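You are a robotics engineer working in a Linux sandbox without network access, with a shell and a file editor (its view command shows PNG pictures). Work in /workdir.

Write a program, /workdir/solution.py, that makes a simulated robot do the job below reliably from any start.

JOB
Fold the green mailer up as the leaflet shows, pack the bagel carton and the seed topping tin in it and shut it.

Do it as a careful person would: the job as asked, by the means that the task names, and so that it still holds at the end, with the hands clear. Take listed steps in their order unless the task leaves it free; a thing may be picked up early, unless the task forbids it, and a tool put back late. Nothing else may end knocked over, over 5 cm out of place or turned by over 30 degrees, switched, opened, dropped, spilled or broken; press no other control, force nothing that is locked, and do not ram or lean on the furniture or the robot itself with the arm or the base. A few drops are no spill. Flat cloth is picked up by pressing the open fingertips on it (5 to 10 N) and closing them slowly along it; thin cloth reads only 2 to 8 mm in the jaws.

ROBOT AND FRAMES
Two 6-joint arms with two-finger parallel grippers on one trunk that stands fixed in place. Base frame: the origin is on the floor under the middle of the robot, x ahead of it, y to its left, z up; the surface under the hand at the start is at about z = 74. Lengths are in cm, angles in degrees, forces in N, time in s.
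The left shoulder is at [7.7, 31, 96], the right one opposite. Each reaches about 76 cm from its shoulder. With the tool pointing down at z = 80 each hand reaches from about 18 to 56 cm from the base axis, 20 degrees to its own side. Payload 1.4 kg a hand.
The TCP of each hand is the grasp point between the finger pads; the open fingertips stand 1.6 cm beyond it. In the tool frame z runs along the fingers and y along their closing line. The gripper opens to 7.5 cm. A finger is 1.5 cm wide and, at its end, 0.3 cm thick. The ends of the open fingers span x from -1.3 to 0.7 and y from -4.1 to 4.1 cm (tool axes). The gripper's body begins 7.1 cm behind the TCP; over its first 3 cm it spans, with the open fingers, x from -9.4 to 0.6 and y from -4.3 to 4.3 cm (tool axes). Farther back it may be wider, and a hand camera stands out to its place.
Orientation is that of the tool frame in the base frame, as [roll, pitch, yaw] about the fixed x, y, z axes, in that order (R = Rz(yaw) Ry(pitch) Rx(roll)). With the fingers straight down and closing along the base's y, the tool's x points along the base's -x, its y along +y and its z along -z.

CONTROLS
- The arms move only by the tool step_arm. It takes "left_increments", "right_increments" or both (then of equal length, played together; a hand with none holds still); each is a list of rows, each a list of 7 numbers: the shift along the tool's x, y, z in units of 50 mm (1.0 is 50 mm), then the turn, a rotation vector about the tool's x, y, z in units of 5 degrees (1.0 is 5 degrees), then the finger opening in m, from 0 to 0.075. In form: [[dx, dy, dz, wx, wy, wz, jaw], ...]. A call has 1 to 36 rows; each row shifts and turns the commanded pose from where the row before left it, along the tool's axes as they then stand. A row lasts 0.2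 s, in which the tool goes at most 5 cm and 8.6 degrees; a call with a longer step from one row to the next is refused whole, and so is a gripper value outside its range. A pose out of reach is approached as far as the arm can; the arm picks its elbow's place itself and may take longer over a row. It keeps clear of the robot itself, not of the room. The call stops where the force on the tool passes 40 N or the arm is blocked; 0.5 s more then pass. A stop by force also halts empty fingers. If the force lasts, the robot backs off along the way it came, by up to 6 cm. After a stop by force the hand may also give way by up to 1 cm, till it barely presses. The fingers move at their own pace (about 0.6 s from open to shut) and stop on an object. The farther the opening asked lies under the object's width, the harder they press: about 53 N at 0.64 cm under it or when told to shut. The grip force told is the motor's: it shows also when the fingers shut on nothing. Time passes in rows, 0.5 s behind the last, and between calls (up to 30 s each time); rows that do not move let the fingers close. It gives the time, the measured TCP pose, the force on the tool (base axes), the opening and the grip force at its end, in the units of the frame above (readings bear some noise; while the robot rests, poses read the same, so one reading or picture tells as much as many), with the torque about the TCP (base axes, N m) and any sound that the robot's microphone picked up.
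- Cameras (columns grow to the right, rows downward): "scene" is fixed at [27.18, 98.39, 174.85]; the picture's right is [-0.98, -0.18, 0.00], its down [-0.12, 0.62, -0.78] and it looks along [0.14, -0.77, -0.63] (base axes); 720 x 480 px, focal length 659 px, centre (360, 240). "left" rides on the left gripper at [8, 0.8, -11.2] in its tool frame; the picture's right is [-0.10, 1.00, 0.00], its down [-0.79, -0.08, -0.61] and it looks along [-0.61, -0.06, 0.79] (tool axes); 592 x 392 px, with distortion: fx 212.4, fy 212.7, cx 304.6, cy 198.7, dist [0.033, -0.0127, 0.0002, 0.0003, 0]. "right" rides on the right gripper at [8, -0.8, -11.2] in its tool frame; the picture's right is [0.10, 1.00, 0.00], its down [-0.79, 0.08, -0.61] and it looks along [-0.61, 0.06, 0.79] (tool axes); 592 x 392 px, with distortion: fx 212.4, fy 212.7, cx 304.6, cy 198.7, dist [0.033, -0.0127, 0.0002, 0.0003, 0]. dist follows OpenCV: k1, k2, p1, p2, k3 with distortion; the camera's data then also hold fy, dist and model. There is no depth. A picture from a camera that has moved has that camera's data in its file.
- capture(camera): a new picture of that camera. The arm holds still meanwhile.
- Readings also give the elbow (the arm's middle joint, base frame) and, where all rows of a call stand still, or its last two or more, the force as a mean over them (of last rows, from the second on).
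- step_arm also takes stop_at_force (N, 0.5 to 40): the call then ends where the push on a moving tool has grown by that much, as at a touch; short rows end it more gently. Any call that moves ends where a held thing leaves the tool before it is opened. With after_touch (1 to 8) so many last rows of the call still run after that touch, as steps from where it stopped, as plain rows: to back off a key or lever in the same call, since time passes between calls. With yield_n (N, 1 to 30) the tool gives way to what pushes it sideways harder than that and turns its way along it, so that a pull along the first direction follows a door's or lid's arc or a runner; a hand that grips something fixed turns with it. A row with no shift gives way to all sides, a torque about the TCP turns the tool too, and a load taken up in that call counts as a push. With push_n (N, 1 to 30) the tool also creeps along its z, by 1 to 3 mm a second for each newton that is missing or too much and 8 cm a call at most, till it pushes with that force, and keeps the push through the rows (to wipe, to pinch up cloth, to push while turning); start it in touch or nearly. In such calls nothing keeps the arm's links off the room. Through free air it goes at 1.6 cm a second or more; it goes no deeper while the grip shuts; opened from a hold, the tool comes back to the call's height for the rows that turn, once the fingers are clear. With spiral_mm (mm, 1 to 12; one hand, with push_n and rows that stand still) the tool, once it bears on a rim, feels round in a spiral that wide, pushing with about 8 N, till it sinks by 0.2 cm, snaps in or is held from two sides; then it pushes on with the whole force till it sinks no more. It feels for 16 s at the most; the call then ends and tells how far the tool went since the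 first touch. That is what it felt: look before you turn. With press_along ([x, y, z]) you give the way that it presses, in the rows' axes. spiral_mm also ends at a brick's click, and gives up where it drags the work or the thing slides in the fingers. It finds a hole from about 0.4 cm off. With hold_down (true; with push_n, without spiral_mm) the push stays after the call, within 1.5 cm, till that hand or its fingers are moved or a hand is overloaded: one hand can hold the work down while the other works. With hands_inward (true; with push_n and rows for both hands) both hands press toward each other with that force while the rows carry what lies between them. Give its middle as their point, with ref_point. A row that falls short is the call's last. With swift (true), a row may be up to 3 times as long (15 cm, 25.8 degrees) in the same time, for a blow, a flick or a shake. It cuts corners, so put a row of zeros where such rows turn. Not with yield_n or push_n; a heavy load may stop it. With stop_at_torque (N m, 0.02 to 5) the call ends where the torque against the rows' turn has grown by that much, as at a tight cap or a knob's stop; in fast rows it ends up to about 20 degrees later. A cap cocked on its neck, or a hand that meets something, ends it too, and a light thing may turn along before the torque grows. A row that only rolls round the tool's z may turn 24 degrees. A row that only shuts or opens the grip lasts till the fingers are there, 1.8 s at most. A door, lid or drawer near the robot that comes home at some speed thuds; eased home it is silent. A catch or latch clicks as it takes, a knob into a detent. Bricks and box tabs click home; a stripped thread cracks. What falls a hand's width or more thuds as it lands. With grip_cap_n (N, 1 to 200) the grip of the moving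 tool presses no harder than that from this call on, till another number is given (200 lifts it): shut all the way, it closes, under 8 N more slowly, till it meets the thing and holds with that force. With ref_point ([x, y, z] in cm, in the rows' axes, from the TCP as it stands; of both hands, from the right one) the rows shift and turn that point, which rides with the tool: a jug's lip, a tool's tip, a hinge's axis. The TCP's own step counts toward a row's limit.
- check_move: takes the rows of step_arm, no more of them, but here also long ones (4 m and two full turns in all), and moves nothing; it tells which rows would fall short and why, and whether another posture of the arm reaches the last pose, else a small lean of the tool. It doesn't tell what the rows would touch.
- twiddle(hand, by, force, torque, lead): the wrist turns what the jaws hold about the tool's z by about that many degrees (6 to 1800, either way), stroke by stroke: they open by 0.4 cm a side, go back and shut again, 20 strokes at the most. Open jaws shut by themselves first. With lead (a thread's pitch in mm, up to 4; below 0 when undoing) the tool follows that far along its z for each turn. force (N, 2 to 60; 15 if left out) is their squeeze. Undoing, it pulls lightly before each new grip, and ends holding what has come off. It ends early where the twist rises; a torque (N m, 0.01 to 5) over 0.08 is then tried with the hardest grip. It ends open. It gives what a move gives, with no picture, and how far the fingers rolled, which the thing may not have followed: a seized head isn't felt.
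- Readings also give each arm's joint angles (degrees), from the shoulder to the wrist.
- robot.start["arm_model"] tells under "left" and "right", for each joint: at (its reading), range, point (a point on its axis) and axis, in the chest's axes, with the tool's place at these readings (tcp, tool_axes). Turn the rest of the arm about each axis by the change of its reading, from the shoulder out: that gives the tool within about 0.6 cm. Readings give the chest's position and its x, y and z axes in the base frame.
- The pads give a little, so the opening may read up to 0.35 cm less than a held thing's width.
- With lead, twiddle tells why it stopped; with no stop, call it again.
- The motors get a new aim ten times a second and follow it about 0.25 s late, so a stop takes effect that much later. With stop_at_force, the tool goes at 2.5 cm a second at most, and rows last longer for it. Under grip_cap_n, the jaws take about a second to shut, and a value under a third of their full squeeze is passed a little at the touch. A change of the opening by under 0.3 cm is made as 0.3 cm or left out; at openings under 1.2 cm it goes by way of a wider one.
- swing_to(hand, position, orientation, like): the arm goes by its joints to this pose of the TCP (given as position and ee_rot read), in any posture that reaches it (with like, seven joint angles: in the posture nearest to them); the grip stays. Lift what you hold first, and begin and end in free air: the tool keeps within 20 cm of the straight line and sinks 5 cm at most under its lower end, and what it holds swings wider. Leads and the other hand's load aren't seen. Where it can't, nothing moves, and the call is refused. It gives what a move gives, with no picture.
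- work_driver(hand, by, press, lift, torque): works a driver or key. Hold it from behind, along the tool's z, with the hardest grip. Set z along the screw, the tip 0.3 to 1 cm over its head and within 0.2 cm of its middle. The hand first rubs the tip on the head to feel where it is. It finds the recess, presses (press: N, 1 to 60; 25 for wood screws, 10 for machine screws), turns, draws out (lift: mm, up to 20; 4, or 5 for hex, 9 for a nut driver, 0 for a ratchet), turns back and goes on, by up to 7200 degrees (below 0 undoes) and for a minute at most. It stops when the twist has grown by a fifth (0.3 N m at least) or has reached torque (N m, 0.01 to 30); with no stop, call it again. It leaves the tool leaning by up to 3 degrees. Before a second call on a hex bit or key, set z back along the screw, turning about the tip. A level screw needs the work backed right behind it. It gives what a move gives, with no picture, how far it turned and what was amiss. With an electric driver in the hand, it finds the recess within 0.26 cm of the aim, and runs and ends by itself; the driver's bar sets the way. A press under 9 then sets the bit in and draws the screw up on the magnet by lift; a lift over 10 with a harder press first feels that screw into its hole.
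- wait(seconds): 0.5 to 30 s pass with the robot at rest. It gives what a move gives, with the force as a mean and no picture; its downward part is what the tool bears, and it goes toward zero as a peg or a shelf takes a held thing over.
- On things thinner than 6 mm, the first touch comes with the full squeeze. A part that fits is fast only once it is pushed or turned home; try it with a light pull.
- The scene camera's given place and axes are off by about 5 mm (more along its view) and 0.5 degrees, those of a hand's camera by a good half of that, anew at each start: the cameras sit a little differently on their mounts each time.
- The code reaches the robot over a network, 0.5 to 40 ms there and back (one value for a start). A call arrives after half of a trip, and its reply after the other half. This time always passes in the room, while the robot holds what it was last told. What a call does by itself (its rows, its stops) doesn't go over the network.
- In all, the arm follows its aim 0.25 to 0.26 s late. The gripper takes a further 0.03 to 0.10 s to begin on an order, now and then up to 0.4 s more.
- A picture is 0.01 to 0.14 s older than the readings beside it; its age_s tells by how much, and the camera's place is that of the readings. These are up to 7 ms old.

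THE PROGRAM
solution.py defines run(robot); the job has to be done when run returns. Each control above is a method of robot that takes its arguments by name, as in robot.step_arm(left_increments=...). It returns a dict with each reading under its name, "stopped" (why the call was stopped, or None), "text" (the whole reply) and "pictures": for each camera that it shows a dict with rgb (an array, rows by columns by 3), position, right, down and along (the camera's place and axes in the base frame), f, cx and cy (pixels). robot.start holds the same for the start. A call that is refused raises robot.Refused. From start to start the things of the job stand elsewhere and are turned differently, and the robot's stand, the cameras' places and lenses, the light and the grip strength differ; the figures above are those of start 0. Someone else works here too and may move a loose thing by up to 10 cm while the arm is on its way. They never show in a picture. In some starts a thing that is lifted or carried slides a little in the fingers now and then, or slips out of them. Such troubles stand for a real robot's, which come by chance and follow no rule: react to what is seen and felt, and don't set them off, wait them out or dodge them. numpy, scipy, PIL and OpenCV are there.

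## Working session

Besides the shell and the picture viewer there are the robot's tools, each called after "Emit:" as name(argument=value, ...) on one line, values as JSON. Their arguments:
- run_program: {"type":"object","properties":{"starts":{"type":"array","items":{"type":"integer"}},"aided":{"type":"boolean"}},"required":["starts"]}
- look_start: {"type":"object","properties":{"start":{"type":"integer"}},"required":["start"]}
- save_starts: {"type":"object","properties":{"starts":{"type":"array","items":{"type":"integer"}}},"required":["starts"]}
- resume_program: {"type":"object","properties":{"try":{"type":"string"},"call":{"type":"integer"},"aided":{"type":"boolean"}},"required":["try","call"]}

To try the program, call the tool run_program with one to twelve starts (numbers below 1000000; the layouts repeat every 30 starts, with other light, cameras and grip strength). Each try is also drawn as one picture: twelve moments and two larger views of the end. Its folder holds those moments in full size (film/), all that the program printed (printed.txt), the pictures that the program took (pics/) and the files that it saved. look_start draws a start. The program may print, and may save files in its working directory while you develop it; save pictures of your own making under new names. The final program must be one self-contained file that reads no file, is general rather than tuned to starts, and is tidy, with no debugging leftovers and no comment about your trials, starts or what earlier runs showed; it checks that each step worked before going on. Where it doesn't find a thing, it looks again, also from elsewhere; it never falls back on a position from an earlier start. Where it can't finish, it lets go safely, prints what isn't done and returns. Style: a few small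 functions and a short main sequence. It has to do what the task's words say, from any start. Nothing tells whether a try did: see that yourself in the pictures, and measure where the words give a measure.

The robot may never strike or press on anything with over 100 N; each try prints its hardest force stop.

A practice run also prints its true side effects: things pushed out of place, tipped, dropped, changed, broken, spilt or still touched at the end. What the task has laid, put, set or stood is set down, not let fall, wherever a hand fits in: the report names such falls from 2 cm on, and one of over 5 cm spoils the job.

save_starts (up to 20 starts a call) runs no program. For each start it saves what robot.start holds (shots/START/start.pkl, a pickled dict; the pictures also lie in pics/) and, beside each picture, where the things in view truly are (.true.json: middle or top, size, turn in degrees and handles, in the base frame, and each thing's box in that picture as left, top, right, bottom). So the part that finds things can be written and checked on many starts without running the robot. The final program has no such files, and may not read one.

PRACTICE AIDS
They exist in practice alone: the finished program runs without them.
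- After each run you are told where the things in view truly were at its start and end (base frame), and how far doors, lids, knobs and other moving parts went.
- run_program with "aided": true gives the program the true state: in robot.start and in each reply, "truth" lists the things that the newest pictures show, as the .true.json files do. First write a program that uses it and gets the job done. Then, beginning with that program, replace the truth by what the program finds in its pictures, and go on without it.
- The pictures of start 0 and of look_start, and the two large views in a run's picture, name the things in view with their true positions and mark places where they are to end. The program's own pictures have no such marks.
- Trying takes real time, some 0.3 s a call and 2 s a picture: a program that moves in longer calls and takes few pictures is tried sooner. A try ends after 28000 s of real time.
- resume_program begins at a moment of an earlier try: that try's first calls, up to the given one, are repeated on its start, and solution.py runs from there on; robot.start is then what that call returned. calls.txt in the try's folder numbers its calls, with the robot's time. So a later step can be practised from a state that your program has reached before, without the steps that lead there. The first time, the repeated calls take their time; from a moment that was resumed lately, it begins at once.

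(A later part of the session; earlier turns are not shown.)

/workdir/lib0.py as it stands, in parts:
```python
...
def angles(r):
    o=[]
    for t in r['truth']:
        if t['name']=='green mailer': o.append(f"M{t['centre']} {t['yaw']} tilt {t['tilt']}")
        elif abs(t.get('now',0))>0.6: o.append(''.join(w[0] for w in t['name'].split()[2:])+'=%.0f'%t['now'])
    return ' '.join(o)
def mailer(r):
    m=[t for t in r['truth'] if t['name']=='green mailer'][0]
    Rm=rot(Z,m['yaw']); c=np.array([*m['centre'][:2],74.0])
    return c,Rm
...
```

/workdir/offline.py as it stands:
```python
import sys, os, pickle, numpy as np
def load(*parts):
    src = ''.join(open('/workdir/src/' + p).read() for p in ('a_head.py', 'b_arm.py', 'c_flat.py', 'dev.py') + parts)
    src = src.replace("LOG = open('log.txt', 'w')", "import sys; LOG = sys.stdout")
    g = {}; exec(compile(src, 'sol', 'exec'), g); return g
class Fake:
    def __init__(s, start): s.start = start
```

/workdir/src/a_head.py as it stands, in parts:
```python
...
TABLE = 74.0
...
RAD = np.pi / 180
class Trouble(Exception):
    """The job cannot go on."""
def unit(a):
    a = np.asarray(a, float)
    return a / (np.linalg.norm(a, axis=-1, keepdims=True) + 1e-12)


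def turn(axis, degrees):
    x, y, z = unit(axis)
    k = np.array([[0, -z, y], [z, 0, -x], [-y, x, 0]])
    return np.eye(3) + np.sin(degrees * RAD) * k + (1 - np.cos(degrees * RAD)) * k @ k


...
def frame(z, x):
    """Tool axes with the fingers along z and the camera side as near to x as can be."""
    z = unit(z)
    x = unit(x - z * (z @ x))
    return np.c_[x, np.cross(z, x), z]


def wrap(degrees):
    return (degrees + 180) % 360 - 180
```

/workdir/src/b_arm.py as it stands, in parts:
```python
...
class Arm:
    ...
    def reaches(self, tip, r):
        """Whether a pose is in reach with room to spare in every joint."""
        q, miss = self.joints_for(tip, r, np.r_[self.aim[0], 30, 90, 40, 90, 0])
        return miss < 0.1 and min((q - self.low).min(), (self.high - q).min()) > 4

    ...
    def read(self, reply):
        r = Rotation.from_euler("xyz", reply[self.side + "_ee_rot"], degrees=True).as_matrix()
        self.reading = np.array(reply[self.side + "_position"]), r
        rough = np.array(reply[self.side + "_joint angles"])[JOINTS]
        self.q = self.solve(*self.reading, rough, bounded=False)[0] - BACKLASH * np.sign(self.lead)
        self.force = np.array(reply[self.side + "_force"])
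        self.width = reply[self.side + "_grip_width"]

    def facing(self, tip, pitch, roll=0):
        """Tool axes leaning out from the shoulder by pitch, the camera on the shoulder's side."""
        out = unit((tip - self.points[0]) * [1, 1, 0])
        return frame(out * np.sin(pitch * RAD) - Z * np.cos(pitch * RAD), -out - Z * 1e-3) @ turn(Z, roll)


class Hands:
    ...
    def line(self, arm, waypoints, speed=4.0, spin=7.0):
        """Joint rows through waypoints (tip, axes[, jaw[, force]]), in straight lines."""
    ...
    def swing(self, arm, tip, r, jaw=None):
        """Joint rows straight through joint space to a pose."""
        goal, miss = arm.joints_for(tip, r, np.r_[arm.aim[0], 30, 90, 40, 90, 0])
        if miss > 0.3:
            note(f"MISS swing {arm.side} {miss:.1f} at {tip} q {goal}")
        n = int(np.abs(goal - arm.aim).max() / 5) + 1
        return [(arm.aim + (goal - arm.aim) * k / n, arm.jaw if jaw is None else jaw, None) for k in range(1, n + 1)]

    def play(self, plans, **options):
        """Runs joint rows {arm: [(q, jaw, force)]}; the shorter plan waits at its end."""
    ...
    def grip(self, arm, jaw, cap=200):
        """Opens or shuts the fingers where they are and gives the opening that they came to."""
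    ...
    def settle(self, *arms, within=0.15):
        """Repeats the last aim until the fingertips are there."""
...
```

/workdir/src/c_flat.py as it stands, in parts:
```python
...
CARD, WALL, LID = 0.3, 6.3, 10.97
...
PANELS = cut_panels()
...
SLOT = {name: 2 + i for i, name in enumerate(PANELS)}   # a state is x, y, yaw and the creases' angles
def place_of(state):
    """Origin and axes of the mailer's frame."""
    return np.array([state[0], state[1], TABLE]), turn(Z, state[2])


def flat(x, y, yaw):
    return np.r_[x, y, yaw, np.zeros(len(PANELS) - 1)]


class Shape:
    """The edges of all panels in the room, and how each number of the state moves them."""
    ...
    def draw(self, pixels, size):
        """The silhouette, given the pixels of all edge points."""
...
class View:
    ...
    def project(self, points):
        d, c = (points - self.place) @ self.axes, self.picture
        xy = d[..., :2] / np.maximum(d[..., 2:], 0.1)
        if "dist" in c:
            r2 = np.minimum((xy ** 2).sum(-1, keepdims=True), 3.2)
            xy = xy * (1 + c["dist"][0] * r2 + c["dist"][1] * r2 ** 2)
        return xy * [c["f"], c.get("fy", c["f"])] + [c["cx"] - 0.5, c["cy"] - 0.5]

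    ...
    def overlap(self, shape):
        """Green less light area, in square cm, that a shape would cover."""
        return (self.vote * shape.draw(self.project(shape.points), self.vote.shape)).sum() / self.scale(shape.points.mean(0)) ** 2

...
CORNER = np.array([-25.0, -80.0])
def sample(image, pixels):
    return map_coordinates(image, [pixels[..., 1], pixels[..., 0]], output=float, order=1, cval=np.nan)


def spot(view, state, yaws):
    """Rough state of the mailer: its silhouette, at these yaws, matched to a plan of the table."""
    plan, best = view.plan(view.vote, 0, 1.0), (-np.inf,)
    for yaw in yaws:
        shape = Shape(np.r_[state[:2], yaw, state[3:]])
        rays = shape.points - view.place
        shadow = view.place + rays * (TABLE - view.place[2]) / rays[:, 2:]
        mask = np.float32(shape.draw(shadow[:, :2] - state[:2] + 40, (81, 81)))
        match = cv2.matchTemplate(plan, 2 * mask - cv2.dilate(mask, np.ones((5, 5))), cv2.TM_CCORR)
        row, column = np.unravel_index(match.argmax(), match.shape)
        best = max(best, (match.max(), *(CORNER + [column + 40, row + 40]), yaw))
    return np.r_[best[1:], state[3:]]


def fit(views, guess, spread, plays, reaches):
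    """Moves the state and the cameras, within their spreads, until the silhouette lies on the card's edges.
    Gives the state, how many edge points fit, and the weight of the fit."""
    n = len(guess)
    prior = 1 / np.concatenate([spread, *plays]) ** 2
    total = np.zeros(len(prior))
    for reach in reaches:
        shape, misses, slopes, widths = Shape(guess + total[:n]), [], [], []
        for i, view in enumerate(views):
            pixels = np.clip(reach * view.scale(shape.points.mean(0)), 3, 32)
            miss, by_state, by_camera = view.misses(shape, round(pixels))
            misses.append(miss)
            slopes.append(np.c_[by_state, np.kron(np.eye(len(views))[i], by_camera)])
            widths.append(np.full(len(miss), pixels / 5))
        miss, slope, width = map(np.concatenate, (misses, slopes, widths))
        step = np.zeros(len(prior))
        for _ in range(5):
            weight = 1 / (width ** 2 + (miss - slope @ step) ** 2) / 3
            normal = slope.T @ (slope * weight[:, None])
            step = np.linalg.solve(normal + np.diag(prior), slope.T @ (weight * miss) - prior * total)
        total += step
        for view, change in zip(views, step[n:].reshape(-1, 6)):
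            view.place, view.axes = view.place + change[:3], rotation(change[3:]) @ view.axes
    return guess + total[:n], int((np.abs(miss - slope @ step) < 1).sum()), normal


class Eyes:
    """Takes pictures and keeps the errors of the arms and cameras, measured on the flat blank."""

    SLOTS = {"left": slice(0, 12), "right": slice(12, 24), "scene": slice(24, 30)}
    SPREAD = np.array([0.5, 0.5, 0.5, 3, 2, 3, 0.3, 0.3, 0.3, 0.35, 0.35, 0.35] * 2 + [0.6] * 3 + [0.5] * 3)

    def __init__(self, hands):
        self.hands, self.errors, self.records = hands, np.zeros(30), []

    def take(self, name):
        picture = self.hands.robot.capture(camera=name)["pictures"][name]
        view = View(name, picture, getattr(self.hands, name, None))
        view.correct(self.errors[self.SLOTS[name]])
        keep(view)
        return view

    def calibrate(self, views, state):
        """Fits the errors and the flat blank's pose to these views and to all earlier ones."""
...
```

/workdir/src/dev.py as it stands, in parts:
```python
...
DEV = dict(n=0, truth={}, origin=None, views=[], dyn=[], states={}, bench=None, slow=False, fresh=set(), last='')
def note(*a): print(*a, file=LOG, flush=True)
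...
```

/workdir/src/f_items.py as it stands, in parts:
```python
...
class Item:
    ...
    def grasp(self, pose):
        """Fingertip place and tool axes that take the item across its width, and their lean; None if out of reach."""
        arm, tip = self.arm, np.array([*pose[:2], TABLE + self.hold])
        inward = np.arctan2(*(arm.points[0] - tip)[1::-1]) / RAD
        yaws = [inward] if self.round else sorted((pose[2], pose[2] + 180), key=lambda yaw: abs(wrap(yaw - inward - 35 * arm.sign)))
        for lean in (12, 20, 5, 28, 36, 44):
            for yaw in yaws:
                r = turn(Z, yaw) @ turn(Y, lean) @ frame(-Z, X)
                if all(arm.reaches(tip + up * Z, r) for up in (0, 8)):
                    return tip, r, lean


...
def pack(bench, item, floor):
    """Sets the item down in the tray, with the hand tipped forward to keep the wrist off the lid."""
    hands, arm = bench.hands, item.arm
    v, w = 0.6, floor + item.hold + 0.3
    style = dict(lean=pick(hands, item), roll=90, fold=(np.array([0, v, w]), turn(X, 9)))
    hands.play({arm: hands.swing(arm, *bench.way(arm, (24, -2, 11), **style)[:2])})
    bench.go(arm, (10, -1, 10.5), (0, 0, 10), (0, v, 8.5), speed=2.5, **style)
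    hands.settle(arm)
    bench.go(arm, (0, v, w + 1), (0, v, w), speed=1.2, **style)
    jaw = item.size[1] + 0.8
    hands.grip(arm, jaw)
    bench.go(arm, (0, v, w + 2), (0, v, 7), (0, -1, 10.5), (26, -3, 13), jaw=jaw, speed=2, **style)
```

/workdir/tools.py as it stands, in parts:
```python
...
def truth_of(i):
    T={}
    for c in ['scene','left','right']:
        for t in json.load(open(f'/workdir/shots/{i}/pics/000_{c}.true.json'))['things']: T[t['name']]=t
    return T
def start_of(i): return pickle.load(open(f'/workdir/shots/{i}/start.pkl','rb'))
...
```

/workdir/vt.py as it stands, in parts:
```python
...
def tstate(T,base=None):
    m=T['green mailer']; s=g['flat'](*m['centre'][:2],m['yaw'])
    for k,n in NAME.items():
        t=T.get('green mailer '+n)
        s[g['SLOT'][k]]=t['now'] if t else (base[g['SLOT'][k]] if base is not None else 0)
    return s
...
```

View /workdir/tmp/m2.png

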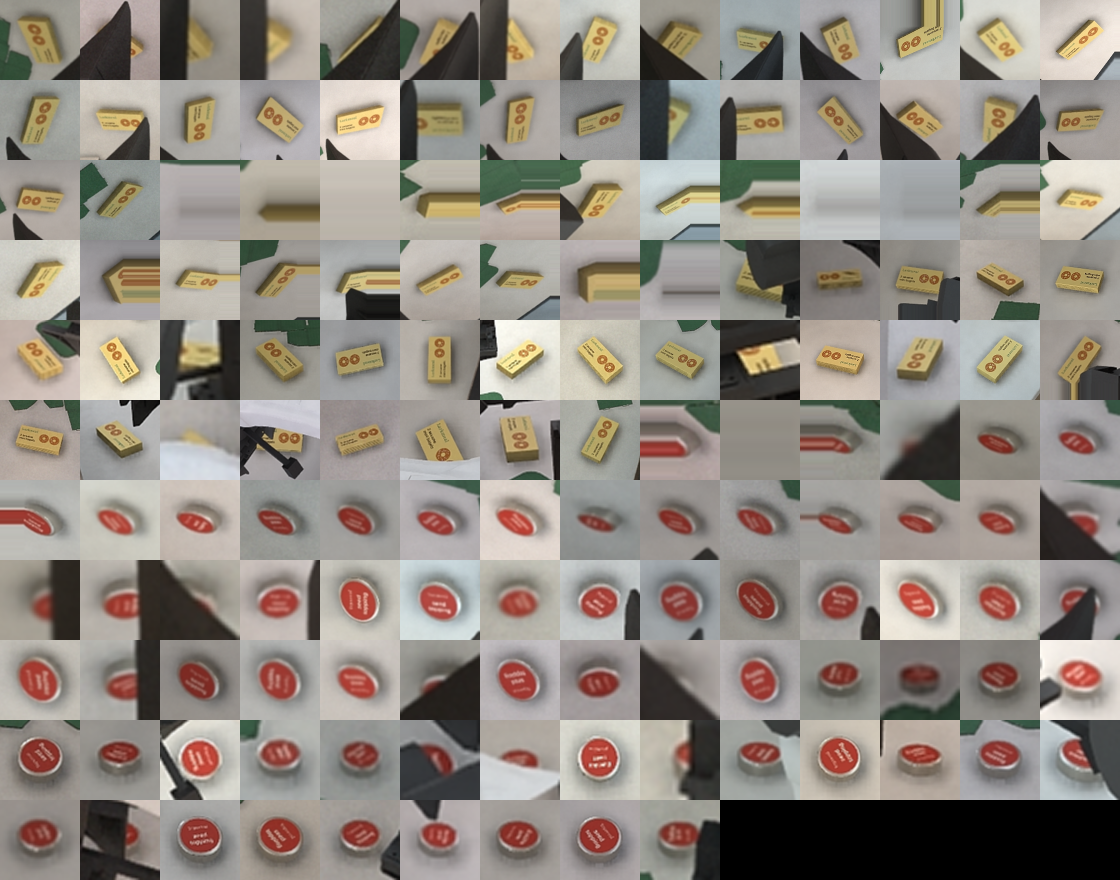

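```bash
cd /workdir; cut -c1-190 runs/057_start1/log.txt | tail -66; head -8 runs/058_start1/log.txt | cut -c1-200; cut -c1-150 runs/050_start1/log.txt | grep -v '^[0-9]' | head -14
```

```text
128  L(-9.5 3.1 3.7) e(-0.1 0.2 0.2) F(1 1 1) j0.2 M(40.1 -2.4 -91 tilt7) lbe=88 low=7  
129  R(21.4 -0.4 1.3) e(-0.2 -0.4 -0.3) F(1 0 -4) j0.0   
130  L(-9.1 2.9 3.6) e(-0.1 0.0 0.1) F(-2 -2 7) j0.2 M(40.0 -2.4 -91) riw=5 row=10 rwt=5  
131  R(11.3 -0.1 9.7) e(0.0 -0.1 -0.1) F(4 1 1) j7.4 M(40.1 -2.5 -90) rbe=90 rfe=91 riw=12 row=90 rwt=14  
132  R(8.7 0.2 2.6) e(-0.6 0.2 0.5) F(0 -3 5) j1.7 M(40.2 -2.6 -90) fw=85 lbe=87 rfe=90 riw=90 rwt=78  
133  R(9.1 0.2 2.6) e(-0.2 0.2 0.6) F(-4 -1 2) j0.9 riw=110 rwt=70  
134  R(9.1 0.2 2.6) e(-0.2 0.2 0.6) F(-2 0 2) j0.9   
135  R(9.0 0.1 2.7) e(-0.0 0.1 0.3) F(2 -1 3) j0.9 M(40.1 -2.5 -90) lbe=88 riw=109 rwt=71  
136  R(8.9 0.1 2.7) e(-0.1 0.1 0.3) F(3 -2 2) j2.0 rwt=69  
137  R(8.9 -0.1 2.3) e(-0.1 -0.1 -0.1) F(2 -3 2) j2.0   
138  R(8.9 -0.2 2.3) e(-0.1 -0.2 -0.1) F(-0 -3 1) j1.0 riw=110  
139  R(8.9 -0.2 2.3) e(-0.1 -0.2 -0.1) F(1 -2 1) j1.0   
140  R(9.3 -1.7 0.4) e(0.3 -1.7 -1.5) F(-1 2 15) j0.9 M(40.0 -2.6 -91) fw=82 lfe=90 riw=105 rwt=75  
141  R(9.3 -1.4 1.0) e(0.3 -1.4 -1.4) F(-1 -0 -9) j0.9 M(40.0 -3.0 -91 tilt1) riw=106 rwt=74  
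142  R(9.1 -0.1 2.0) e(0.1 -0.1 -0.3) F(-1 0 -3) j2.0 M(40.0 -3.0 -90 tilt1) lbe=87 rwt=73  
143  R(9.1 -0.1 2.3) e(0.0 -0.0 -0.1) F(-1 1 -2) j2.0   
144  R(9.2 -0.1 2.2) e(0.2 -0.1 -0.2) F(-1 0 0) j0.9 M(40.0 -2.8 -91 tilt1) lbe=88 rwt=74  
145  R(9.2 -0.1 2.2) e(0.2 -0.1 -0.2) F(-0 -0 0) j0.9 fw=83  
146  R(9.4 -0.9 1.6) e(0.4 -0.9 -0.3) F(3 -2 24) j0.9 M(39.8 -2.7 -92) riw=102 rwt=78  
147  R(9.0 -0.5 1.9) e(0.0 -0.5 -0.5) F(4 -5 -2) j0.9 rwt=79  
148  R(9.0 -0.2 2.1) e(-0.0 -0.2 -0.3) F(1 -2 -2) j2.0 riw=101 rwt=78  
149  R(9.0 -0.0 2.3) e(0.0 -0.0 -0.1) F(-1 2 -2) j2.0   
150  R(9.1 0.1 2.3) e(0.1 0.1 -0.1) F(-1 1 -0) j0.9 M(39.9 -2.7 -92) riw=102 rwt=79  
151  R(9.1 0.1 2.3) e(0.1 0.1 -0.1) F(-1 1 0) j0.9   
152  R(9.5 -0.3 1.6) e(0.5 -0.3 -0.3) F(1 -1 21) j0.9 M(39.8 -2.7 -92) fw=87 riw=100 rwt=80  ['heard: click, click']
153  R(9.1 0.1 1.8) e(-0.4 0.4 0.2) F(-0 -1 6) j0.9 fw=88  
154  R(9.2 -0.0 1.4) e(-0.3 0.2 -0.2) F(0 0 1) j2.6   
155  R(8.9 -2.9 9.0) e(-0.1 0.1 0.0) F(1 -1 -4) j2.6 M(39.9 -2.7 -92)  
156  R(8.8 -1.2 8.7) e(0.0 -0.2 -0.3) F(0 1 -3) j0.0 riw=90 rwt=89  
158  R(9.0 -0.1 2.5) e(-0.0 -0.1 -0.1) F(2 -4 3) j3.1 fw=88  
159  R(8.9 0.0 2.6) e(-0.1 0.1 -0.0) F(0 -1 2) j0.9 riw=91  
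160  R(8.9 0.1 2.6) e(-0.1 0.1 -0.0) F(1 -3 2) j0.9   
161  L(-9.0 3.2 3.7) e(0.0 0.1 0.1) F(-2 -2 5) j0.2   
162  L(-9.0 3.2 3.8) e(0.0 0.1 0.2) F(-1 -1 1) j3.0 lbe=74  
163  L(-18.0 -3.2 11.9) e(-0.0 -0.2 -0.1) F(-1 -1 -2) j3.0   
165  L(-24.9 -0.2 0.8) e(-0.2 -0.1 -0.2) F(-0 -2 5) j0.0 lbe=74  
166  R(9.2 0.1 2.6) e(-0.1 0.1 -0.0) F(-3 3 -1) j0.9 M(39.9 -2.7 -91 tilt6)  
167  L(-21.6 -0.3 1.3) e(0.0 -0.3 -0.3) F(-0 3 -4) j0.0   
168  R(9.2 -0.2 2.6) e(0.2 -0.1 -0.0) F(5 -3 6) j0.9 M(39.6 -3.0 -91) liw=2 low=6 lwt=3  
169  L(-11.2 0.1 10.0) e(0.1 0.1 0.1) F(-4 -5 0) j7.4 M(39.7 -3.0 -92) bw=86 lbe=90 liw=7 low=90 lwt=13  
170  L(-8.4 0.2 2.7) e(0.9 0.2 0.7) F(-0 -3 3) j2.0 M(39.7 -2.8 -92) lbe=89 lfe=89 liw=76 low=89 lwt=89  
171  L(-8.5 0.3 2.7) e(0.8 0.3 0.7) F(2 -1 4) j1.8 liw=81 lwt=85  
172  L(-8.5 0.3 2.7) e(0.8 0.3 0.7) F(3 -1 3) j1.8 liw=82  
173  L(-8.7 0.3 2.9) e(0.3 0.3 0.5) F(-3 -2 4) j0.9 fw=87 lbe=90 lfe=90 liw=110 low=90 lwt=70  
174  L(-8.7 0.4 2.9) e(0.3 0.4 0.5) F(-0 1 -0) j2.0 liw=109  
175  L(-8.7 0.4 2.9) e(0.3 0.4 0.5) F(-0 0 1) j2.0   
176  L(-8.8 0.4 2.9) e(0.3 0.4 0.5) F(1 0 1) j0.9 fw=86 liw=111 lwt=69  
177  L(-8.8 0.4 2.9) e(0.3 0.4 0.5) F(-1 0 1) j0.9   
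178  L(-9.0 -0.4 2.1) e(-0.0 -0.4 0.2) F(0 -1 24) j0.9 liw=109 lwt=71  
179  L(-8.8 0.3 2.8) e(0.2 0.3 0.4) F(-3 -1 3) j0.9   
180  L(-8.8 0.3 2.8) e(0.2 0.3 0.4) F(-1 -0 -1) j2.0 fw=87 lwt=69  
181  L(-8.9 0.1 2.4) e(0.1 0.1 -0.0) F(-2 -2 0) j2.0   
182  L(-8.9 0.0 2.3) e(0.1 0.0 -0.1) F(-2 -2 2) j0.9 M(39.7 -2.7 -92) liw=110 lwt=70  
183  L(-8.9 0.0 2.3) e(0.2 0.0 -0.1) F(-2 -2 2) j0.9   
184  L(-9.0 -0.7 1.6) e(-0.0 -0.6 -0.3) F(2 -1 22) j0.9 liw=108 lwt=72  
185  L(-8.9 0.1 2.3) e(0.2 0.1 -0.1) F(-2 -2 -4) j0.9   
186  L(-8.9 0.1 2.3) e(0.2 0.1 -0.1) F(-1 -0 -2) j2.0 liw=106 lwt=73  
187  L(-8.9 0.1 2.3) e(0.1 0.1 -0.1) F(0 -2 -2) j2.0   
188  L(-8.9 0.2 2.4) e(0.1 0.2 0.0) F(3 2 0) j0.9 lwt=74  
189  L(-8.9 0.2 2.4) e(0.1 0.2 0.0) F(0 0 -0) j0.9   
190  L(-9.1 -0.6 1.0) e(-0.1 -0.6 -0.9) F(2 2 16) j0.9 bw=88 fw=88 liw=98 lwt=82  ['heard: click, click']
191  L(-8.7 -0.1 1.4) e(0.4 0.6 0.5) F(-2 -2 4) j0.9   
192  L(-8.8 -0.1 1.3) e(0.3 0.6 0.4) F(-1 -0 3) j2.6 lwt=81  
193  L(-9.0 -3.2 8.9) e(0.0 -0.2 -0.1) F(-0 1 -4) j2.6 fw=89  
194  L(-8.7 -1.1 8.2) e(0.1 -0.1 -0.8) F(0 1 3) j0.0 bw=89  ['left hand out of reach, approached as far as the arm can: row 15 (row 15: the arm would meet the other arm; short by 1.1 cm and 
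TROUBLE stopped

194  R(8.7 -0.0 2.7) e(-0.2 0.1 0.2) F(5 -3 1) j0.9 M(39.7 -2.6 -91)  
195  R(8.7 -0.0 2.7) e(-0.2 0.1 0.1) F(1 -1 2) j3.0 M(39.7 -2.5 -91) rwt=88  
196  R(17.9 -2.9 11.9) e(-0.1 0.1 -0.1) F(-4 4 -1) j3.0   
197  L(-9.0 -1.5 8.3) e(-0.2 -0.5 -0.7) F(-2 -1 -4) j0.0 bw=89 liw=90 lwt=89  
199  L(-5.0 5.5 12.6) e(0.0 -0.3 -0.4) F(-2 -3 1) j5.0   
200  L(-5.0 5.7 12.6) e(0.0 -0.2 -0.4) F(-0 -0 2) j0.2 bw=90 row=90  
202  R(11.8 8.5 12.7) e(0.0 0.7 -0.3) F(1 -1 -1) j7.0 M(39.5 -2.6 -92) lfe=90 rlw=17  

    89.7 76.0 103.1 [40.1, -2.6, 74.2] 88.8
    89.7 76.3 102.9 [40.1, -2.6, 74.2] 88.8
    89.7 80.5 98.7 [40.1, -2.6, 74.2] 88.9
    89.9 80.5 98.7 [40.1, -2.6, 74.2] 89.1
    90.0 80.5 98.7 [40.1, -2.5, 74.2] 89.1
    90.0 80.5 98.7 [40.1, -2.5, 74.2] 89.1
    90.4 80.5 98.7 [40.1, -2.5, 74.2] 89.1
    90.4 88.6 91.8 [40.1, -2.5, 74.2] 89.1
    90.4 89.7 90.7 [40.1, -2.5, 74.2] 89.1
    89.5 88.7 90.7 [40.1, -2.6, 74.2] 89.1
```

```bash
cd /workdir; grep '^[0-9]' runs/050_start1/log.txt | cut -c1-170; for r in 046 047 048; do echo == $r; cut -c1-170 runs/${r}_start1/log.txt | tail -14; done
```

```text
168  R(9.1 -3.0 8.8) e(0.1 -0.0 -0.2) F(1 -0 -5) j2.6   
169  R(8.8 -1.0 7.6) e(0.0 0.0 0.1) F(-1 0 3) j0.0 M(40.1 -2.6 -92)  
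170  R(8.9 -1.1 6.7) e(0.1 -0.1 0.0) F(-3 3 2) j0.0 riw=99 rwt=80  ['heard: click, click']
171  R(8.8 -1.1 6.7) e(0.0 -0.1 -0.0) F(5 -6 5) j0.0 M(40.1 -2.6 -91) fw=88  
172  R(8.8 -1.1 6.6) e(0.0 -0.1 -0.1) F(-1 0 4) j0.0 M(40.1 -2.5 -91)  
173  R(8.8 -1.2 6.6) e(0.0 -0.2 -0.1) F(-0 1 6) j0.0   
174  R(8.8 -1.2 6.5) e(-0.0 -0.2 -0.2) F(1 1 12) j0.0   
175  R(8.8 -1.2 6.4) e(-0.0 -0.2 -0.3) F(-2 1 15) j0.0 riw=92 rwt=89  
176  R(8.8 -1.3 6.4) e(-0.0 -0.3 -0.3) F(-0 -0 20) j0.0 riw=91 rwt=90  
177  R(8.9 -0.8 10.2) e(0.1 0.2 0.2) F(-0 -1 -3) j0.0 M(40.1 -2.6 -91) rwt=89  
== 046

180  R(9.2 -3.1 9.0) e(0.2 -0.1 -0.0) F(0 1 -3) j3.4   
181  R(8.9 -1.0 7.5) e(0.1 0.0 -0.0) F(-0 0 2) j0.0   
182  R(8.9 -1.1 6.9) e(0.1 -0.1 0.2) F(-1 1 4) j0.0 rwt=70  
183  R(8.8 -1.1 6.8) e(0.0 -0.1 0.1) F(4 -7 6) j0.0 rwt=69  
184  R(8.8 -1.1 6.8) e(0.0 -0.1 0.1) F(-1 -1 7) j0.0   
185  R(8.9 -1.1 6.7) e(0.1 -0.1 0.0) F(3 -7 12) j0.0 rwt=70  
186  R(8.9 -1.2 6.6) e(0.1 -0.2 -0.1) F(1 1 13) j0.0   
187  R(9.1 -1.2 6.6) e(0.3 -0.2 -0.1) F(2 -4 20) j0.0   
188  R(9.3 -1.6 6.1) e(0.5 -0.6 -0.6) F(-0 1 26) j0.0   
189  R(8.8 -0.8 10.1) e(0.0 0.2 0.1) F(-1 -0 -4) j0.0   
== 047
    89.8 70.0 105.2
159  R(8.7 0.0 2.2) e(-0.2 0.1 0.0) F(-4 2 -1) j1.3   
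    89.6 70.1 105.3
160  R(8.8 0.0 2.2) e(-0.1 0.0 0.0) F(0 -1 -1) j1.0 riw=109 rwt=69  
    89.9 69.4 109.0
161  R(8.8 0.0 2.3) e(-0.1 0.0 0.1) F(-0 -1 -2) j1.0   
    89.9 69.4 109.0
162  R(8.9 0.1 2.2) e(0.2 0.1 0.0) F(2 0 2) j1.8 rwt=70  
    89.9 69.5 108.9
163  R(8.7 -0.1 2.1) e(0.2 -0.1 -0.1) F(2 -1 1) j3.4   
    89.8 69.5 108.8
164  R(9.1 -2.9 9.1) e(0.1 0.1 0.1) F(2 1 -3) j3.4   
165  R(4.3 -0.9 7.9) e(0.3 0.1 -0.1) F(5 -5 0) j3.4 M(40.1 -2.5 -91)  
['chest axes', 'chest position', 'left_ee_rot', 'left_elbow', 'left_force', 'left_ft_torque', 'left_grip_force', 'left_grip_width', 'left_joint angles', 'left_mean force'
== 048
172  R(9.2 -0.2 0.7) e(0.2 -0.1 -0.1) F(-1 1 1) j1.6 rwt=69  
173  R(9.1 -0.2 0.6) e(0.1 -0.2 -0.2) F(1 -0 2) j0.9 riw=110 rwt=70  
174  R(9.1 -0.2 0.6) e(0.1 -0.2 -0.2) F(-0 1 2) j0.9   
    90.0 70.1 110.0
175  R(8.7 -0.2 0.6) e(-0.3 -0.2 -0.2) F(8 -6 8) j0.9 M(40.2 -2.2 -92) lbe=89 riw=108 rwt=72  
    90.4 72.4 107.8
176  R(7.7 0.2 0.8) e(-1.3 0.2 0.0) F(8 -5 8) j0.9 M(40.6 -1.2 -92 tilt1) lbe=92 riw=107 rwt=73  
    90.4 73.3 106.9
177  R(6.6 0.3 1.2) e(-2.4 0.3 0.4) F(12 -7 10) j1.0 M(41.0 -0.1 -92 tilt2) lbe=96 low=2 riw=106 rwt=74  
    90.4 74.1 106.1
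178  R(8.6 -0.2 0.6) e(-0.4 -0.2 -0.2) F(-5 2 -2) j0.9 M(40.1 -2.2 -92) lbe=90 riw=109 rwt=71  
    89.9 70.7 109.4
179  R(9.2 -0.1 0.6) e(0.1 -0.1 -0.2) F(-2 1 -2) j2.5 rwt=69  
    89.9 69.4 109.2
```

```bash
cd /workdir; cp -r src tmp/src_067; cat > src/d_bench.py <<'EOF'

# ---------------------------------------------------------------- moves in the mailer's frame

def polar(radius, degrees):
    return radius * np.cos(degrees * RAD), radius * np.sin(degrees * RAD)


def raised(v, degrees):
    """The turn of the front or back wall about its crease."""
    return np.array([0, v, CARD / 2]), turn(X, np.sign(v) * degrees)


class Bench:
    """The mailer as last seen, and fingertip moves in its frame, with u toward the moving arm's own side."""

    def __init__(self, hands, eyes):
        self.hands, self.eyes, self.state = hands, eyes, None

    def angle(self, crease):
        return self.state[SLOT[crease]]

    def expect(self, angles):
        for crease, angle in angles.items():
            self.state[SLOT[crease]] = angle

    def look(self, *arms, at=()):
        """Measures the mailer anew with the scene camera and these hands; the creases in at may stand anyhow."""
        views = [self.eyes.take(name) for name in ["scene"] + [arm.side for arm in arms]]
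        spread = np.r_[2, 2, 5, np.full(len(PANELS) - 1, 3.0)]
        spread[[SLOT[crease] for crease in at]] = 10
        state = fit(views, self.state, spread, [view.play / 100 for view in views], (2.5, 1.5, 0.8))[0]
        for crease in at:
            tries = [np.where(np.arange(len(state)) == SLOT[crease], angle, state) for angle in range(-30, 175, 6)]
            state = max(tries, key=lambda s: sum(view.overlap(Shape(s)) for view in views) - 0.02 * abs(s - self.state)[SLOT[crease]])
        self.state, count, _ = fit(views, state, spread, [view.play for view in views], (0.8, 0.4, 0.25))
        compare(self, count, at)  # dev
        return views

    def way(self, arm, at, lean=0, pitch=0, roll=0, over=0, jaw=0, finger=0, force=None, fold=None):
        """A waypoint.  The fingers point to the middle by lean and to the back by pitch, and over turns
        them to the back after that; roll turns the camera from the front to the arm's side; finger 1
        or -1 puts that one fingertip there; fold (a point and a turn) carries all this along with a panel."""
        origin, axes = place_of(self.state)
        axes = axes * [arm.sign, 1, 1]
        r = turn(X, over) @ turn(Y, lean) @ turn(X, pitch) @ turn(Z, roll) @ frame(-Z, -Y)
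        tip = np.array(at, float) - finger * jaw / 2 * r[:, 1]
        if fold:
            tip, r = fold[0] + fold[1] @ (tip - fold[0]), fold[1] @ r
        return origin + axes @ tip, axes @ r * [1, arm.sign, 1], jaw, None if force is None else axes @ force

    def rows(self, arm, points, speed=4.0, **style):
        """Joint rows through points, each (u, v, w) or (u, v, w, {changes of style from here on})."""
        ways = []
        for point in points:
            style.update(*point[3:])
            ways.append(self.way(arm, point[:3], **style))
        return self.hands.line(arm, ways, speed)

    def go(self, arm, *points, **style):
        if len(points) > 1 and 'go' in DEV: return DEV['go'](arm, *points, **style)  # dev
        self.hands.play({arm: self.rows(arm, points, **style)})

    def press(self, arm, u, v, force=20, jaw=7, **style):
        """Holds the card down with both fingertips."""
        self.go(arm, (u, v, 3), (u, v, 1), (u, v, 0.1), *[(u, v, CARD, dict(force=-k * force * Z)) for k in (0.3, 0.6, 1)],
                jaw=jaw, **style)

    def rise(self, arm, by=6):
        p, r = arm.pose()
        self.hands.go(arm, (p, r), (p + Z, r), (p + by * Z, r))

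    def aside(self, arm, by=5):
        """Lifts the hand clear and takes it out to its own side, from where it sees the mailer."""
        self.rise(arm, by)
        self.go(arm, (19, -2, 14), lean=22, pitch=15, roll=60, jaw=7)

    def let_go(self, arm, jaw=4):
        self.hands.go(arm, arm.pose())
        self.hands.grip(arm, jaw)


def until(done, tries, what):
    """Counts tries for as long as a step isn't done."""
    for i in range(tries + 1):
        if done():
            return
        if i == tries:
            raise Trouble(what)
        yield i
EOF
cat > src/e_items.py <<'EOF'

# ---------------------------------------------------------------- the carton and the tin

class Item:
    """A thing to pack: its size, the hand that fetches it, and its (x, y, yaw) as last seen."""

    def __init__(self, name, size, side):
        self.name, self.size, self.side, self.pose = name, size, side, None
        self.round, self.hold = size[0] == size[1], 0.4 * size[2]
        if self.round:
            self.corners = np.array([[*polar(2.35, angle), size[2]] for angle in range(0, 360, 20)])
        else:
            self.corners = np.array([[i, j, k] for i in (-0.5, 0.5) for j in (-0.5, 0.5) for k in (0, 1)]) * size
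        self.radius = size[0] / 2 if self.round else np.hypot(*size[:2]) / 2

    def coloured(self, view):
        """The pixels of the tin's red label, or of the yellow carton."""
        r, g, b = np.moveaxis(view.rgb / (view.rgb.sum(-1, keepdims=True) + 30), -1, 0)
        mask = r - 2 * g + b > 0.12 if self.round else (g - b > 0.075) & (r > g) & (r < 2.2 * g)
        return cv2.morphologyEx(np.uint8(mask), cv2.MORPH_CLOSE, np.ones((3, 3)))

    def cover(self, view, vote, pose, floor):
        """The sum of a vote within the item's silhouette, and the silhouette's area."""
        origin, axes = place_of(pose)
        hull = cv2.convexHull(np.float32(view.project(origin + floor * Z + self.corners @ axes.T).clip(-50, 800)))[:, 0]
        low = np.floor(hull.min(0)).astype(int).clip(0)
        patch = vote[low[1]:int(hull[:, 1].max()) + 2, low[0]:int(hull[:, 0].max()) + 2]
        if not patch.size:
            return 0, 1
        mask = cv2.fillConvexPoly(np.zeros(np.multiply(patch.shape, 4), np.uint8), np.int32((hull - low) * 4 + 2), 1)
        return (patch * cv2.resize(np.float32(mask), patch.shape[::-1], interpolation=cv2.INTER_AREA)).sum(), cv2.contourArea(hull) + 1

    def find(self, view, floor=0.0):
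        """The item's pose in a view: its silhouette fitted to each patch of its colour.  None if none fits."""
        coloured, best = self.coloured(view), (0.45, None)
        plan = view.plan(coloured, floor + self.corners[:, 2].mean(), 0.5)
        _, _, stats, middles = cv2.connectedComponentsWithStats(plan)
        for outline in cv2.findContours(coloured, cv2.RETR_EXTERNAL, cv2.CHAIN_APPROX_SIMPLE)[0]:
            cv2.drawContours(coloured, [outline], 0, 1, -1)
        vote = np.where(coloured, 1.0, -1.0 * (view.rgb.max(-1) > 70))
        for area, (x, y) in zip(stats[1:, 4] / 4 / self.size[0] / self.size[1], CORNER + middles[1:] / 2):
            if 0.25 < area < 2.8 and 12 < x < 80 and abs(y) < 68:
                def score(pose):
                    return self.cover(view, vote, pose, floor)[0]
                pose = max((np.array([x, y, yaw]) for yaw in range(0, 180, 15)), key=score)
                for step in np.repeat([1, 0.5, 0.25, 0.12, 0.06], 3):
                    pose = max([pose, *(pose + step * np.vstack([np.diag([1, 1, 10]), -np.diag([1, 1, 10])]))], key=score)
                inside, size = self.cover(view, vote, pose, floor)
                if inside / size > best[0]:
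                    best = inside / size, pose
        return best[1]

    def grasp(self, arm, pose, leans=(12, 20, 5, 28, 36, 44)):
        """Fingertip place and tool axes that take the item across its width, and their lean; None if out of reach."""
        tip = np.array([*pose[:2], TABLE + self.hold])
        inward = np.arctan2(*(arm.points[0] - tip)[1::-1]) / RAD
        yaws = [inward] if self.round else sorted((pose[2], pose[2] + 180), key=lambda yaw: abs(wrap(yaw - inward - 35 * arm.sign)))
        for lean in leans:
            for yaw in yaws:
                r = turn(Z, yaw) @ turn(Y, lean) @ frame(-Z, X)
                if all(arm.reaches(tip + up * Z, r) for up in (0, 8)):
                    return tip, r, lean


def search(bench, item):
    """Finds the item with the scene camera, or else with its hand's camera from several places."""
    hands, arm = bench.hands, getattr(bench.hands, item.side)
    item.pose = item.find(bench.eyes.take("scene"))
    for i in until(lambda: item.pose is not None, 4, f"the {item.name} is not to be seen"):
        tip = np.array([(42, 36, 52, 34)[i], -arm.sign * (38, 24, 26, 52)[i], TABLE + 22])
        hands.play({arm: hands.swing(arm, tip, reach_out(arm, tip), 7.5)})
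        item.pose = item.find(bench.eyes.take(arm.side))
    compare_item(item)  # dev


def pick(bench, item):
    """Takes hold of the item where the hand's camera shows it; gives the fingers' lean."""
    hands, arm = bench.hands, getattr(bench.hands, item.side)
    for _ in range(8):
        before, grasp = item.pose, item.grasp(arm, item.pose)
        if grasp is None:
            raise Trouble(f"the {item.name} is out of reach")
        hands.play({arm: hands.swing(arm, grasp[0] + 7 * Z, grasp[1], 7.5)}, grip_cap_n=200)
        item.pose = item.find(bench.eyes.take(arm.side))
        compare_item(item)  # dev
        if item.pose is None:
            stand_back(hands, arm)
            search(bench, item)
        elif np.linalg.norm((item.pose - before)[:2]) < 2 and item.grasp(arm, item.pose, grasp[2:]):
            tip, r, lean = item.grasp(arm, item.pose, grasp[2:])
            hands.go(arm, (tip + 3 * Z, r), (tip + 2.5 * Z, r), (tip, r), speed=2)
            hands.settle(arm)
            if abs(hands.grip(arm, 0, 10) - item.size[1]) < 0.5:
                return lean
            hands.grip(arm, 7.5)
            bench.rise(arm, 7)
    raise Trouble(f"the {item.name} could not be gripped")


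def park(bench, item, room):
    """Moves the item, just off the table, to the nearest place with room round it."""
    hands, arm = bench.hands, getattr(bench.hands, item.side)
    lean = pick(bench, item)
    places = np.argwhere(room.T > item.radius + 4) + CORNER
    for x, y in sorted(places, key=lambda place: np.linalg.norm(place - item.pose[:2]))[::3]:
        grasp = item.grasp(arm, (x, y, 0), [lean])
        if grasp:
            (start, r0), (tip, r, _) = arm.pose(), grasp
            hands.go(arm, (start + 1.2 * Z, r0), (tip + 1.2 * Z, r), (tip + 0.1 * Z, r), speed=1.5)
            item.pose = np.array([x, y, 0])
            break
    hands.grip(arm, 7.5)
    bench.rise(arm, 8)


def pack(bench, item, floor):
    """Sets the item down in the tray, with the hand tipped forward to keep the wrist off the lid."""
    hands, arm = bench.hands, getattr(bench.hands, item.side)
    v, w = 0.6, floor + item.hold + 0.3
    style = dict(lean=pick(bench, item), roll=90, fold=(np.array([0, v, w]), turn(X, 9)))
    tip, r = arm.pose()
    hands.go(arm, (tip + 2 * Z, r), (tip + 8 * Z, r), speed=2)
    hands.play({arm: hands.swing(arm, *bench.way(arm, (24, -2, 11), **style)[:2])})
    bench.go(arm, (10, -1, 10.5), (0, 0, 10), (0, v, 8.5), speed=2.5, **style)
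    hands.settle(arm)
    bench.go(arm, (0, v, w + 1), (0, v, w), speed=1.2, **style)
    jaw = item.size[1] + 0.8
    hands.grip(arm, jaw)
    bench.go(arm, (0, v, w + 2), (0, v, 7), jaw=jaw, speed=2, **style)
    note('in tray', item.find(bench.eyes.take(arm.side), floor))  # dev
    bench.go(arm, (0, -1, 10.5), (26, -3, 13), jaw=jaw, speed=2, **style)
EOF
cat > src/f_place.py <<'EOF'

# ---------------------------------------------------------------- bringing the blank before the robot

def hub_of(state):
    """The middle of the smallest circle round the flat blank."""
    origin, axes = place_of(state)
    return origin + axes @ (4.8 * Y)


def reach_out(arm, tip):
    """Tool axes for a fingertip place, leaning out as far as the reach calls for."""
    return arm.facing(tip, np.clip(2.3 * (np.linalg.norm((tip - arm.points[0])[:2]) - 42), 8, 48))


def stand_back(hands, *arms):
    """Takes the hands to the sides, out of the scene camera's way."""
    tips = {arm: np.array([24, -arm.sign * 46, TABLE + 18]) for arm in arms}
    hands.play({arm: hands.swing(arm, tip, arm.facing(tip, 10)) for arm, tip in tips.items()})


def survey(bench, views):
    """Looks at the flat blank in several postures, which tells the errors of the arms and cameras."""
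    hands, middle = bench.hands, np.clip(place_of(bench.state)[0], [37, -7, 0], [44, 7, 99])
    for dx, dy, up, pitch, roll in [(-8, 22, 14, 25, 0), (4, 24, 10, 10, 60), (0, 16, 12, 35, -50), (-10, 16, 8, 15, 10)]:
        tips = {arm: middle + [dx, -arm.sign * dy, up] for arm in hands.arms}
        hands.play({arm: hands.swing(arm, tip, arm.facing(tip, pitch, roll * arm.sign), 0) for arm, tip in tips.items()})
        views = views + [bench.eyes.take(arm.side) for arm in hands.arms]
    bench.state = bench.eyes.calibrate(views, bench.state)
    compare(bench)  # dev


def working_state(view, state):
    """Where the blank is to lie: square before the robot, as far out as the green print on the leaflet allows."""
    green, shape = np.uint8(view.plan(view.vote, 0, 1.0) > 0.5), Shape(state)
    green[cv2.dilate(shape.draw(shape.points[:, :2] - CORNER, green.shape), np.ones((7, 7))) > 0] = 0
    x, y = (np.argwhere(cv2.erode(green, np.ones((2, 2))).T) + CORNER).T
    leaflet = x[(x > 58) & (np.abs(y) < 18)].min(initial=80) - 2.5
    return flat(np.interp(leaflet, [64.3, 70, 78, 80], [35, 40.7, 41, 43]), 0, -90)


def room_for_items(state, goal):
    """A plan of how far each place is from the blank's way to its goal and from the work at its sides."""
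    taken = np.zeros((160, 160), np.uint8)
    for k in np.linspace(0, 1, 6):
        shape = Shape(state)
        taken |= shape.draw((shape.points + k * (hub_of(goal) - hub_of(state)))[:, :2] - CORNER, taken.shape)
    x, y = np.meshgrid(*np.arange(160) + CORNER[:, None])
    taken |= (np.hypot(x - hub_of(goal)[0] + 1, y) < 26) | ((np.abs(x - goal[0]) < 6) & (np.abs(y) < 28))
    room = cv2.distanceTransform(1 - taken, cv2.DIST_L2, 5)
    return room, room * (np.abs(x - goal[0] - 3) < 7) * (np.abs(y) < 45)


def slide(bench, shift, spin):
    """Presses a fingertip of each hand on the flat blank, and shifts and turns it about its hub."""
    hands, state, ways = bench.hands, bench.state, {}
    press = 11 if abs(spin) > 20 or np.linalg.norm(shift) > 5 else 6
    for arm in hands.arms:
        tips = np.array([hub_of(state) + k * shift + turn(Z, state[2] + k * spin) @ (-2.8 * Y) + CARD * Z
                         + turn(Z, (k - 0.5) * spin) @ (-arm.sign * 11.5 * Y) for k in np.linspace(0, 1, 7)])
        pulls = np.vstack([0 * Z, unit(np.diff(tips, axis=0)) / 2])
        ways[arm] = [(tip, reach_out(arm, tip), 0, press * (pull - Z)) for tip, pull in zip(tips, pulls)]
    hands.play({arm: hands.swing(arm, way[0][0] + 5 * Z, way[0][1], 0) for arm, way in ways.items()})
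    hands.play({arm: hands.line(arm, [(way[0][0] + Z, way[0][1]), way[0][:2], way[0], *way], 1.2) for arm, way in ways.items()})
    for arm in hands.arms:
        tip, r = arm.pose()
        ways[arm] = [(tip, r, 0, -press * Z), (tip + 0.5 * Z, r), (tip + 6 * Z, r), (tip + 12 * Z, r, 7)]
    hands.play({arm: hands.line(arm, way) for arm, way in ways.items()})


def find_blank(bench):
    """Finds the flat blank wherever it lies, in the scene camera and the hands' cameras together."""
    views = [bench.eyes.take(name) for name in ("scene", "left", "right")]
    guess = spot(views, flat(45, 0, 0), range(-180, 180, 4))
    bench.state = fit(views, guess, np.r_[2, 2, 5, np.full(len(guess) - 3, 1e-3)], [view.play for view in views], (2.5, 1.5, 0.8, 0.4))[0]
    compare(bench)  # dev


def bring(bench, goal):
    """Slides the blank to its goal.  It lags the fingers by a third, and is turned a little nearer to the robot."""
    def misses():
        spin = wrap(goal[2] - bench.state[2])
        return hub_of(goal) - hub_of(bench.state) - 2 * X * (abs(spin) > 25), spin
    for _ in until(lambda: np.all(np.abs(np.r_[misses()]) < [1, 1.5, 1, 3]), 16, "the blank does not slide"):
        shift, spin = misses()
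        far = np.linalg.norm(shift)
        slide(bench, unit(shift) * min(1.4 * far, 13), np.clip(1.5 * spin, -75, 75) * (far < 7))
        find_blank(bench)


def lay_out(bench, items):
    """Finds everything, clears the items out of the way and lays the blank square before the robot."""
    hands = bench.hands
    stand_back(hands, *hands.arms)
    scene = bench.eyes.take("scene")
    bench.state = spot([scene], flat(45, 0, 0), range(-180, 180, 4))
    survey(bench, [scene])
    goal = working_state(scene, bench.state)
    note('goal', goal[:3])  # dev
    room, parking = room_for_items(bench.state, goal)
    stand_back(hands, *hands.arms)
    for item in items:
        search(bench, item)
        if sample(room, item.pose[None, :2] - CORNER)[0] < item.radius + 1.5:
            park(bench, item, parking)
    find_blank(bench)
    bring(bench, goal)
    stand_back(hands, *hands.arms)
    survey(bench, [bench.eyes.take("scene")])
EOF
python3 - <<'EOF'
s=open('/workdir/src/c_flat.py').read()
i=s.index('def spot(');j=s.index('def fit(')
s=s[:i]+'''def spot(views, state, yaws):
    """Rough state of the mailer: its silhouette, at these yaws, matched to plans of the table."""
    plans, best = [view.plan(view.vote, 0, 1.0) for view in views], (-np.inf,)
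    for yaw in yaws:
        shape, match = Shape(np.r_[state[:2], yaw, state[3:]]), 0
        for view, plan in zip(views, plans):
            rays = shape.points - view.place
            shadow = view.place + rays * (TABLE - view.place[2]) / rays[:, 2:]
            mask = np.float32(shape.draw(shadow[:, :2] - state[:2] + 36, (73, 73)))
            match = match + cv2.matchTemplate(plan, 2 * mask - cv2.dilate(mask, np.ones((5, 5))), cv2.TM_CCORR)
        row, column = np.unravel_index(match.argmax(), match.shape)
        best = max(best, (match.max(), *(CORNER + [column + 36, row + 36]), yaw))
    return np.r_[best[1:], state[3:]]


'''+s[j:]
open('/workdir/src/c_flat.py','w').write(s)
EOF
sed -i "s/'c_flat.py', 'dev.py') + parts/'c_flat.py', 'dev.py', 'd_bench.py', 'e_items.py', 'f_place.py') + parts/" offline.py
cat > t_items.py <<'EOF'
from vt import *
from tools import *
items=[g['Item']('bagel carton',(11.8,5.6,2.2),'left'),g['Item']('seed topping tin',(5.4,5.4,1.7),'right')]
for i in range(30):
    T=truth_of(i); st=start_of(i); o=f'{i:2d} '
    v=g['View']('scene',st['pictures']['scene'],None)
    t0=time.time(); s=g['spot']([v],g['flat'](45,0,0),range(-180,180,4)); dt=time.time()-t0
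    ts=tstate(T); e=s[:3]-ts[:3]; e[2]=g['wrap'](e[2])
    o+=f"spot {g['fmt'](e)} x0 {g['working_state'](v,ts)[0]:.1f} | "
    for it in items:
        for cam in ('scene',it.side):
            v=g['View'](cam,st['pictures'][cam],None); p=it.find(v); t=T[it.name]
            if p is None: o+=' None'
            else:
                e=p-[*t['centre'][:2],t['yaw']]; e[2]=(e[2]+90)%180-90
                o+=' '+g['fmt'](e[:2] if it.round else e)
        o+=' |'
    print(o)
print(dt)
EOF
python3 t_items.py
```

```text
 0 spot (-1.6 2.3 0.0) x0 40.9 |  None (-3.3 -2.3 -1.5) | (-1.6 2.3) None |
 1 spot (0.5 -4.0 -1.0) x0 40.8 |  (0.6 -3.9 -3.0) None | (0.6 -5.2) None |
 2 spot (0.9 -1.0 2.0) x0 41.0 |  (0.5 -0.6 0.0) (-32.3 -7.9 75.0) | (1.0 -0.9) None |
 3 spot (-2.3 -2.1 -1.0) x0 40.9 |  None None | (-2.3 -1.6) (2.7 0.4) |
 4 spot (-0.9 -0.1 2.0) x0 41.0 |  (-0.6 0.6 -2.2) None | (-0.5 0.2) None |
 5 spot (0.5 0.5 2.0) x0 41.0 |  (0.8 0.7 0.1) None | (0.7 0.5) None |
 6 spot (-0.9 -2.7 0.0) x0 40.9 |  (-0.9 -2.6 -0.9) (-2.6 0.1 -0.3) | None (-1.3 1.2) |
 7 spot (1.1 0.1 -1.0) x0 40.2 |  (1.1 0.7 -0.4) (-1.1 0.1 2.1) | (1.0 0.5) (-0.8 1.5) |
 8 spot (1.5 1.3 -2.0) x0 40.2 |  None (-1.9 -1.5 0.7) | (1.4 0.9) (0.5 -0.8) |
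 9 spot (1.2 -0.2 -2.0) x0 41.0 |  (0.9 0.3 0.2) (-29.4 -34.0 -68.5) | None (-0.8 0.6) |
10 spot (-0.1 0.3 -2.0) x0 40.7 |  None (0.7 0.7 -3.0) | (-0.4 0.6) (0.4 0.2) |
11 spot (0.8 -1.1 0.0) x0 41.0 |  (0.1 -0.9 -0.2) (0.5 -0.8 -1.5) | None (0.8 0.2) |
12 spot (0.0 1.2 -3.0) x0 37.2 |  (-0.1 0.4 0.5) (-0.5 1.4 1.8) | None (2.8 -0.2) |
13 spot (-0.2 -0.4 1.0) x0 36.2 |  (-0.5 -0.3 2.5) (2.1 0.2 -3.8) | (-0.5 -0.4) None |
14 spot (0.7 -2.3 -2.0) x0 40.8 |  (0.5 -1.0 -1.2) (-1.1 -0.3 0.0) | None None |
15 spot (-0.4 0.3 -2.0) x0 38.2 |  (0.0 -0.4 -0.6) (-0.3 -2.7 -3.1) | (-0.3 -0.2) (0.2 -2.2) |
16 spot (0.2 0.0 -1.0) x0 37.2 |  None (-1.5 1.6 -6.0) | (-0.3 0.2) (-2.3 -2.6) |
17 spot (0.6 -0.2 2.0) x0 41.0 |  (0.8 0.8 0.1) (2.1 1.5 1.4) | (0.7 0.3) (-0.1 0.4) |
18 spot (-0.3 0.3 3.0) x0 40.9 |  (-0.6 -0.3 4.3) (1.1 -3.4 -1.4) | (0.2 0.3) None |
19 spot (0.9 1.1 -1.0) x0 41.0 |  (0.9 1.1 0.7) (-2.1 1.3 3.9) | None (0.5 1.6) |
20 spot (0.6 1.0 1.0) x0 41.0 |  (0.2 1.3 1.0) (-1.0 1.3 3.5) | (0.5 1.7) (3.3 -1.6) |
21 spot (-0.9 -0.4 2.0) x0 38.2 |  (-0.8 0.3 -0.4) (-0.9 -0.0 0.3) | None (-0.2 2.6) |
22 spot (-0.2 -0.6 -2.0) x0 37.2 |  (-0.6 -0.5 -2.0) (1.5 -1.1 -3.3) | (-0.6 -0.3) (0.4 -0.6) |
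23 spot (0.4 2.1 1.0) x0 40.2 |  None None | (0.4 1.6) (0.5 1.8) |
24 spot (0.6 -0.4 2.0) x0 41.0 |  (-21.7 -71.7 0.5) (0.5 0.2 -2.0) | (0.7 -0.9) None |
25 spot (-0.5 -1.5 -2.0) x0 35.2 |  None (-0.4 -0.9 3.6) | (0.2 -1.8) (1.1 -0.4) |
26 spot (1.9 -0.7 1.0) x0 40.9 |  (0.7 -0.4 -0.1) (-0.8 -0.5 0.5) | None (-1.0 -1.7) |
27 spot (0.7 -1.5 0.0) x0 41.0 |  None (-2.5 -0.7 -3.0) | (0.5 -1.4) None |
28 spot (0.1 -0.1 -2.0) x0 37.2 |  (0.3 -0.9 -1.9) (-0.5 -0.5 -2.5) | (0.2 -0.2) (0.6 1.2) |
29 spot (-0.3 -0.8 0.0) x0 40.7 |  (0.1 -0.9 0.5) (1.8 -2.9 -5.1) | (-0.0 -0.6) None |
0.09276509284973145
```

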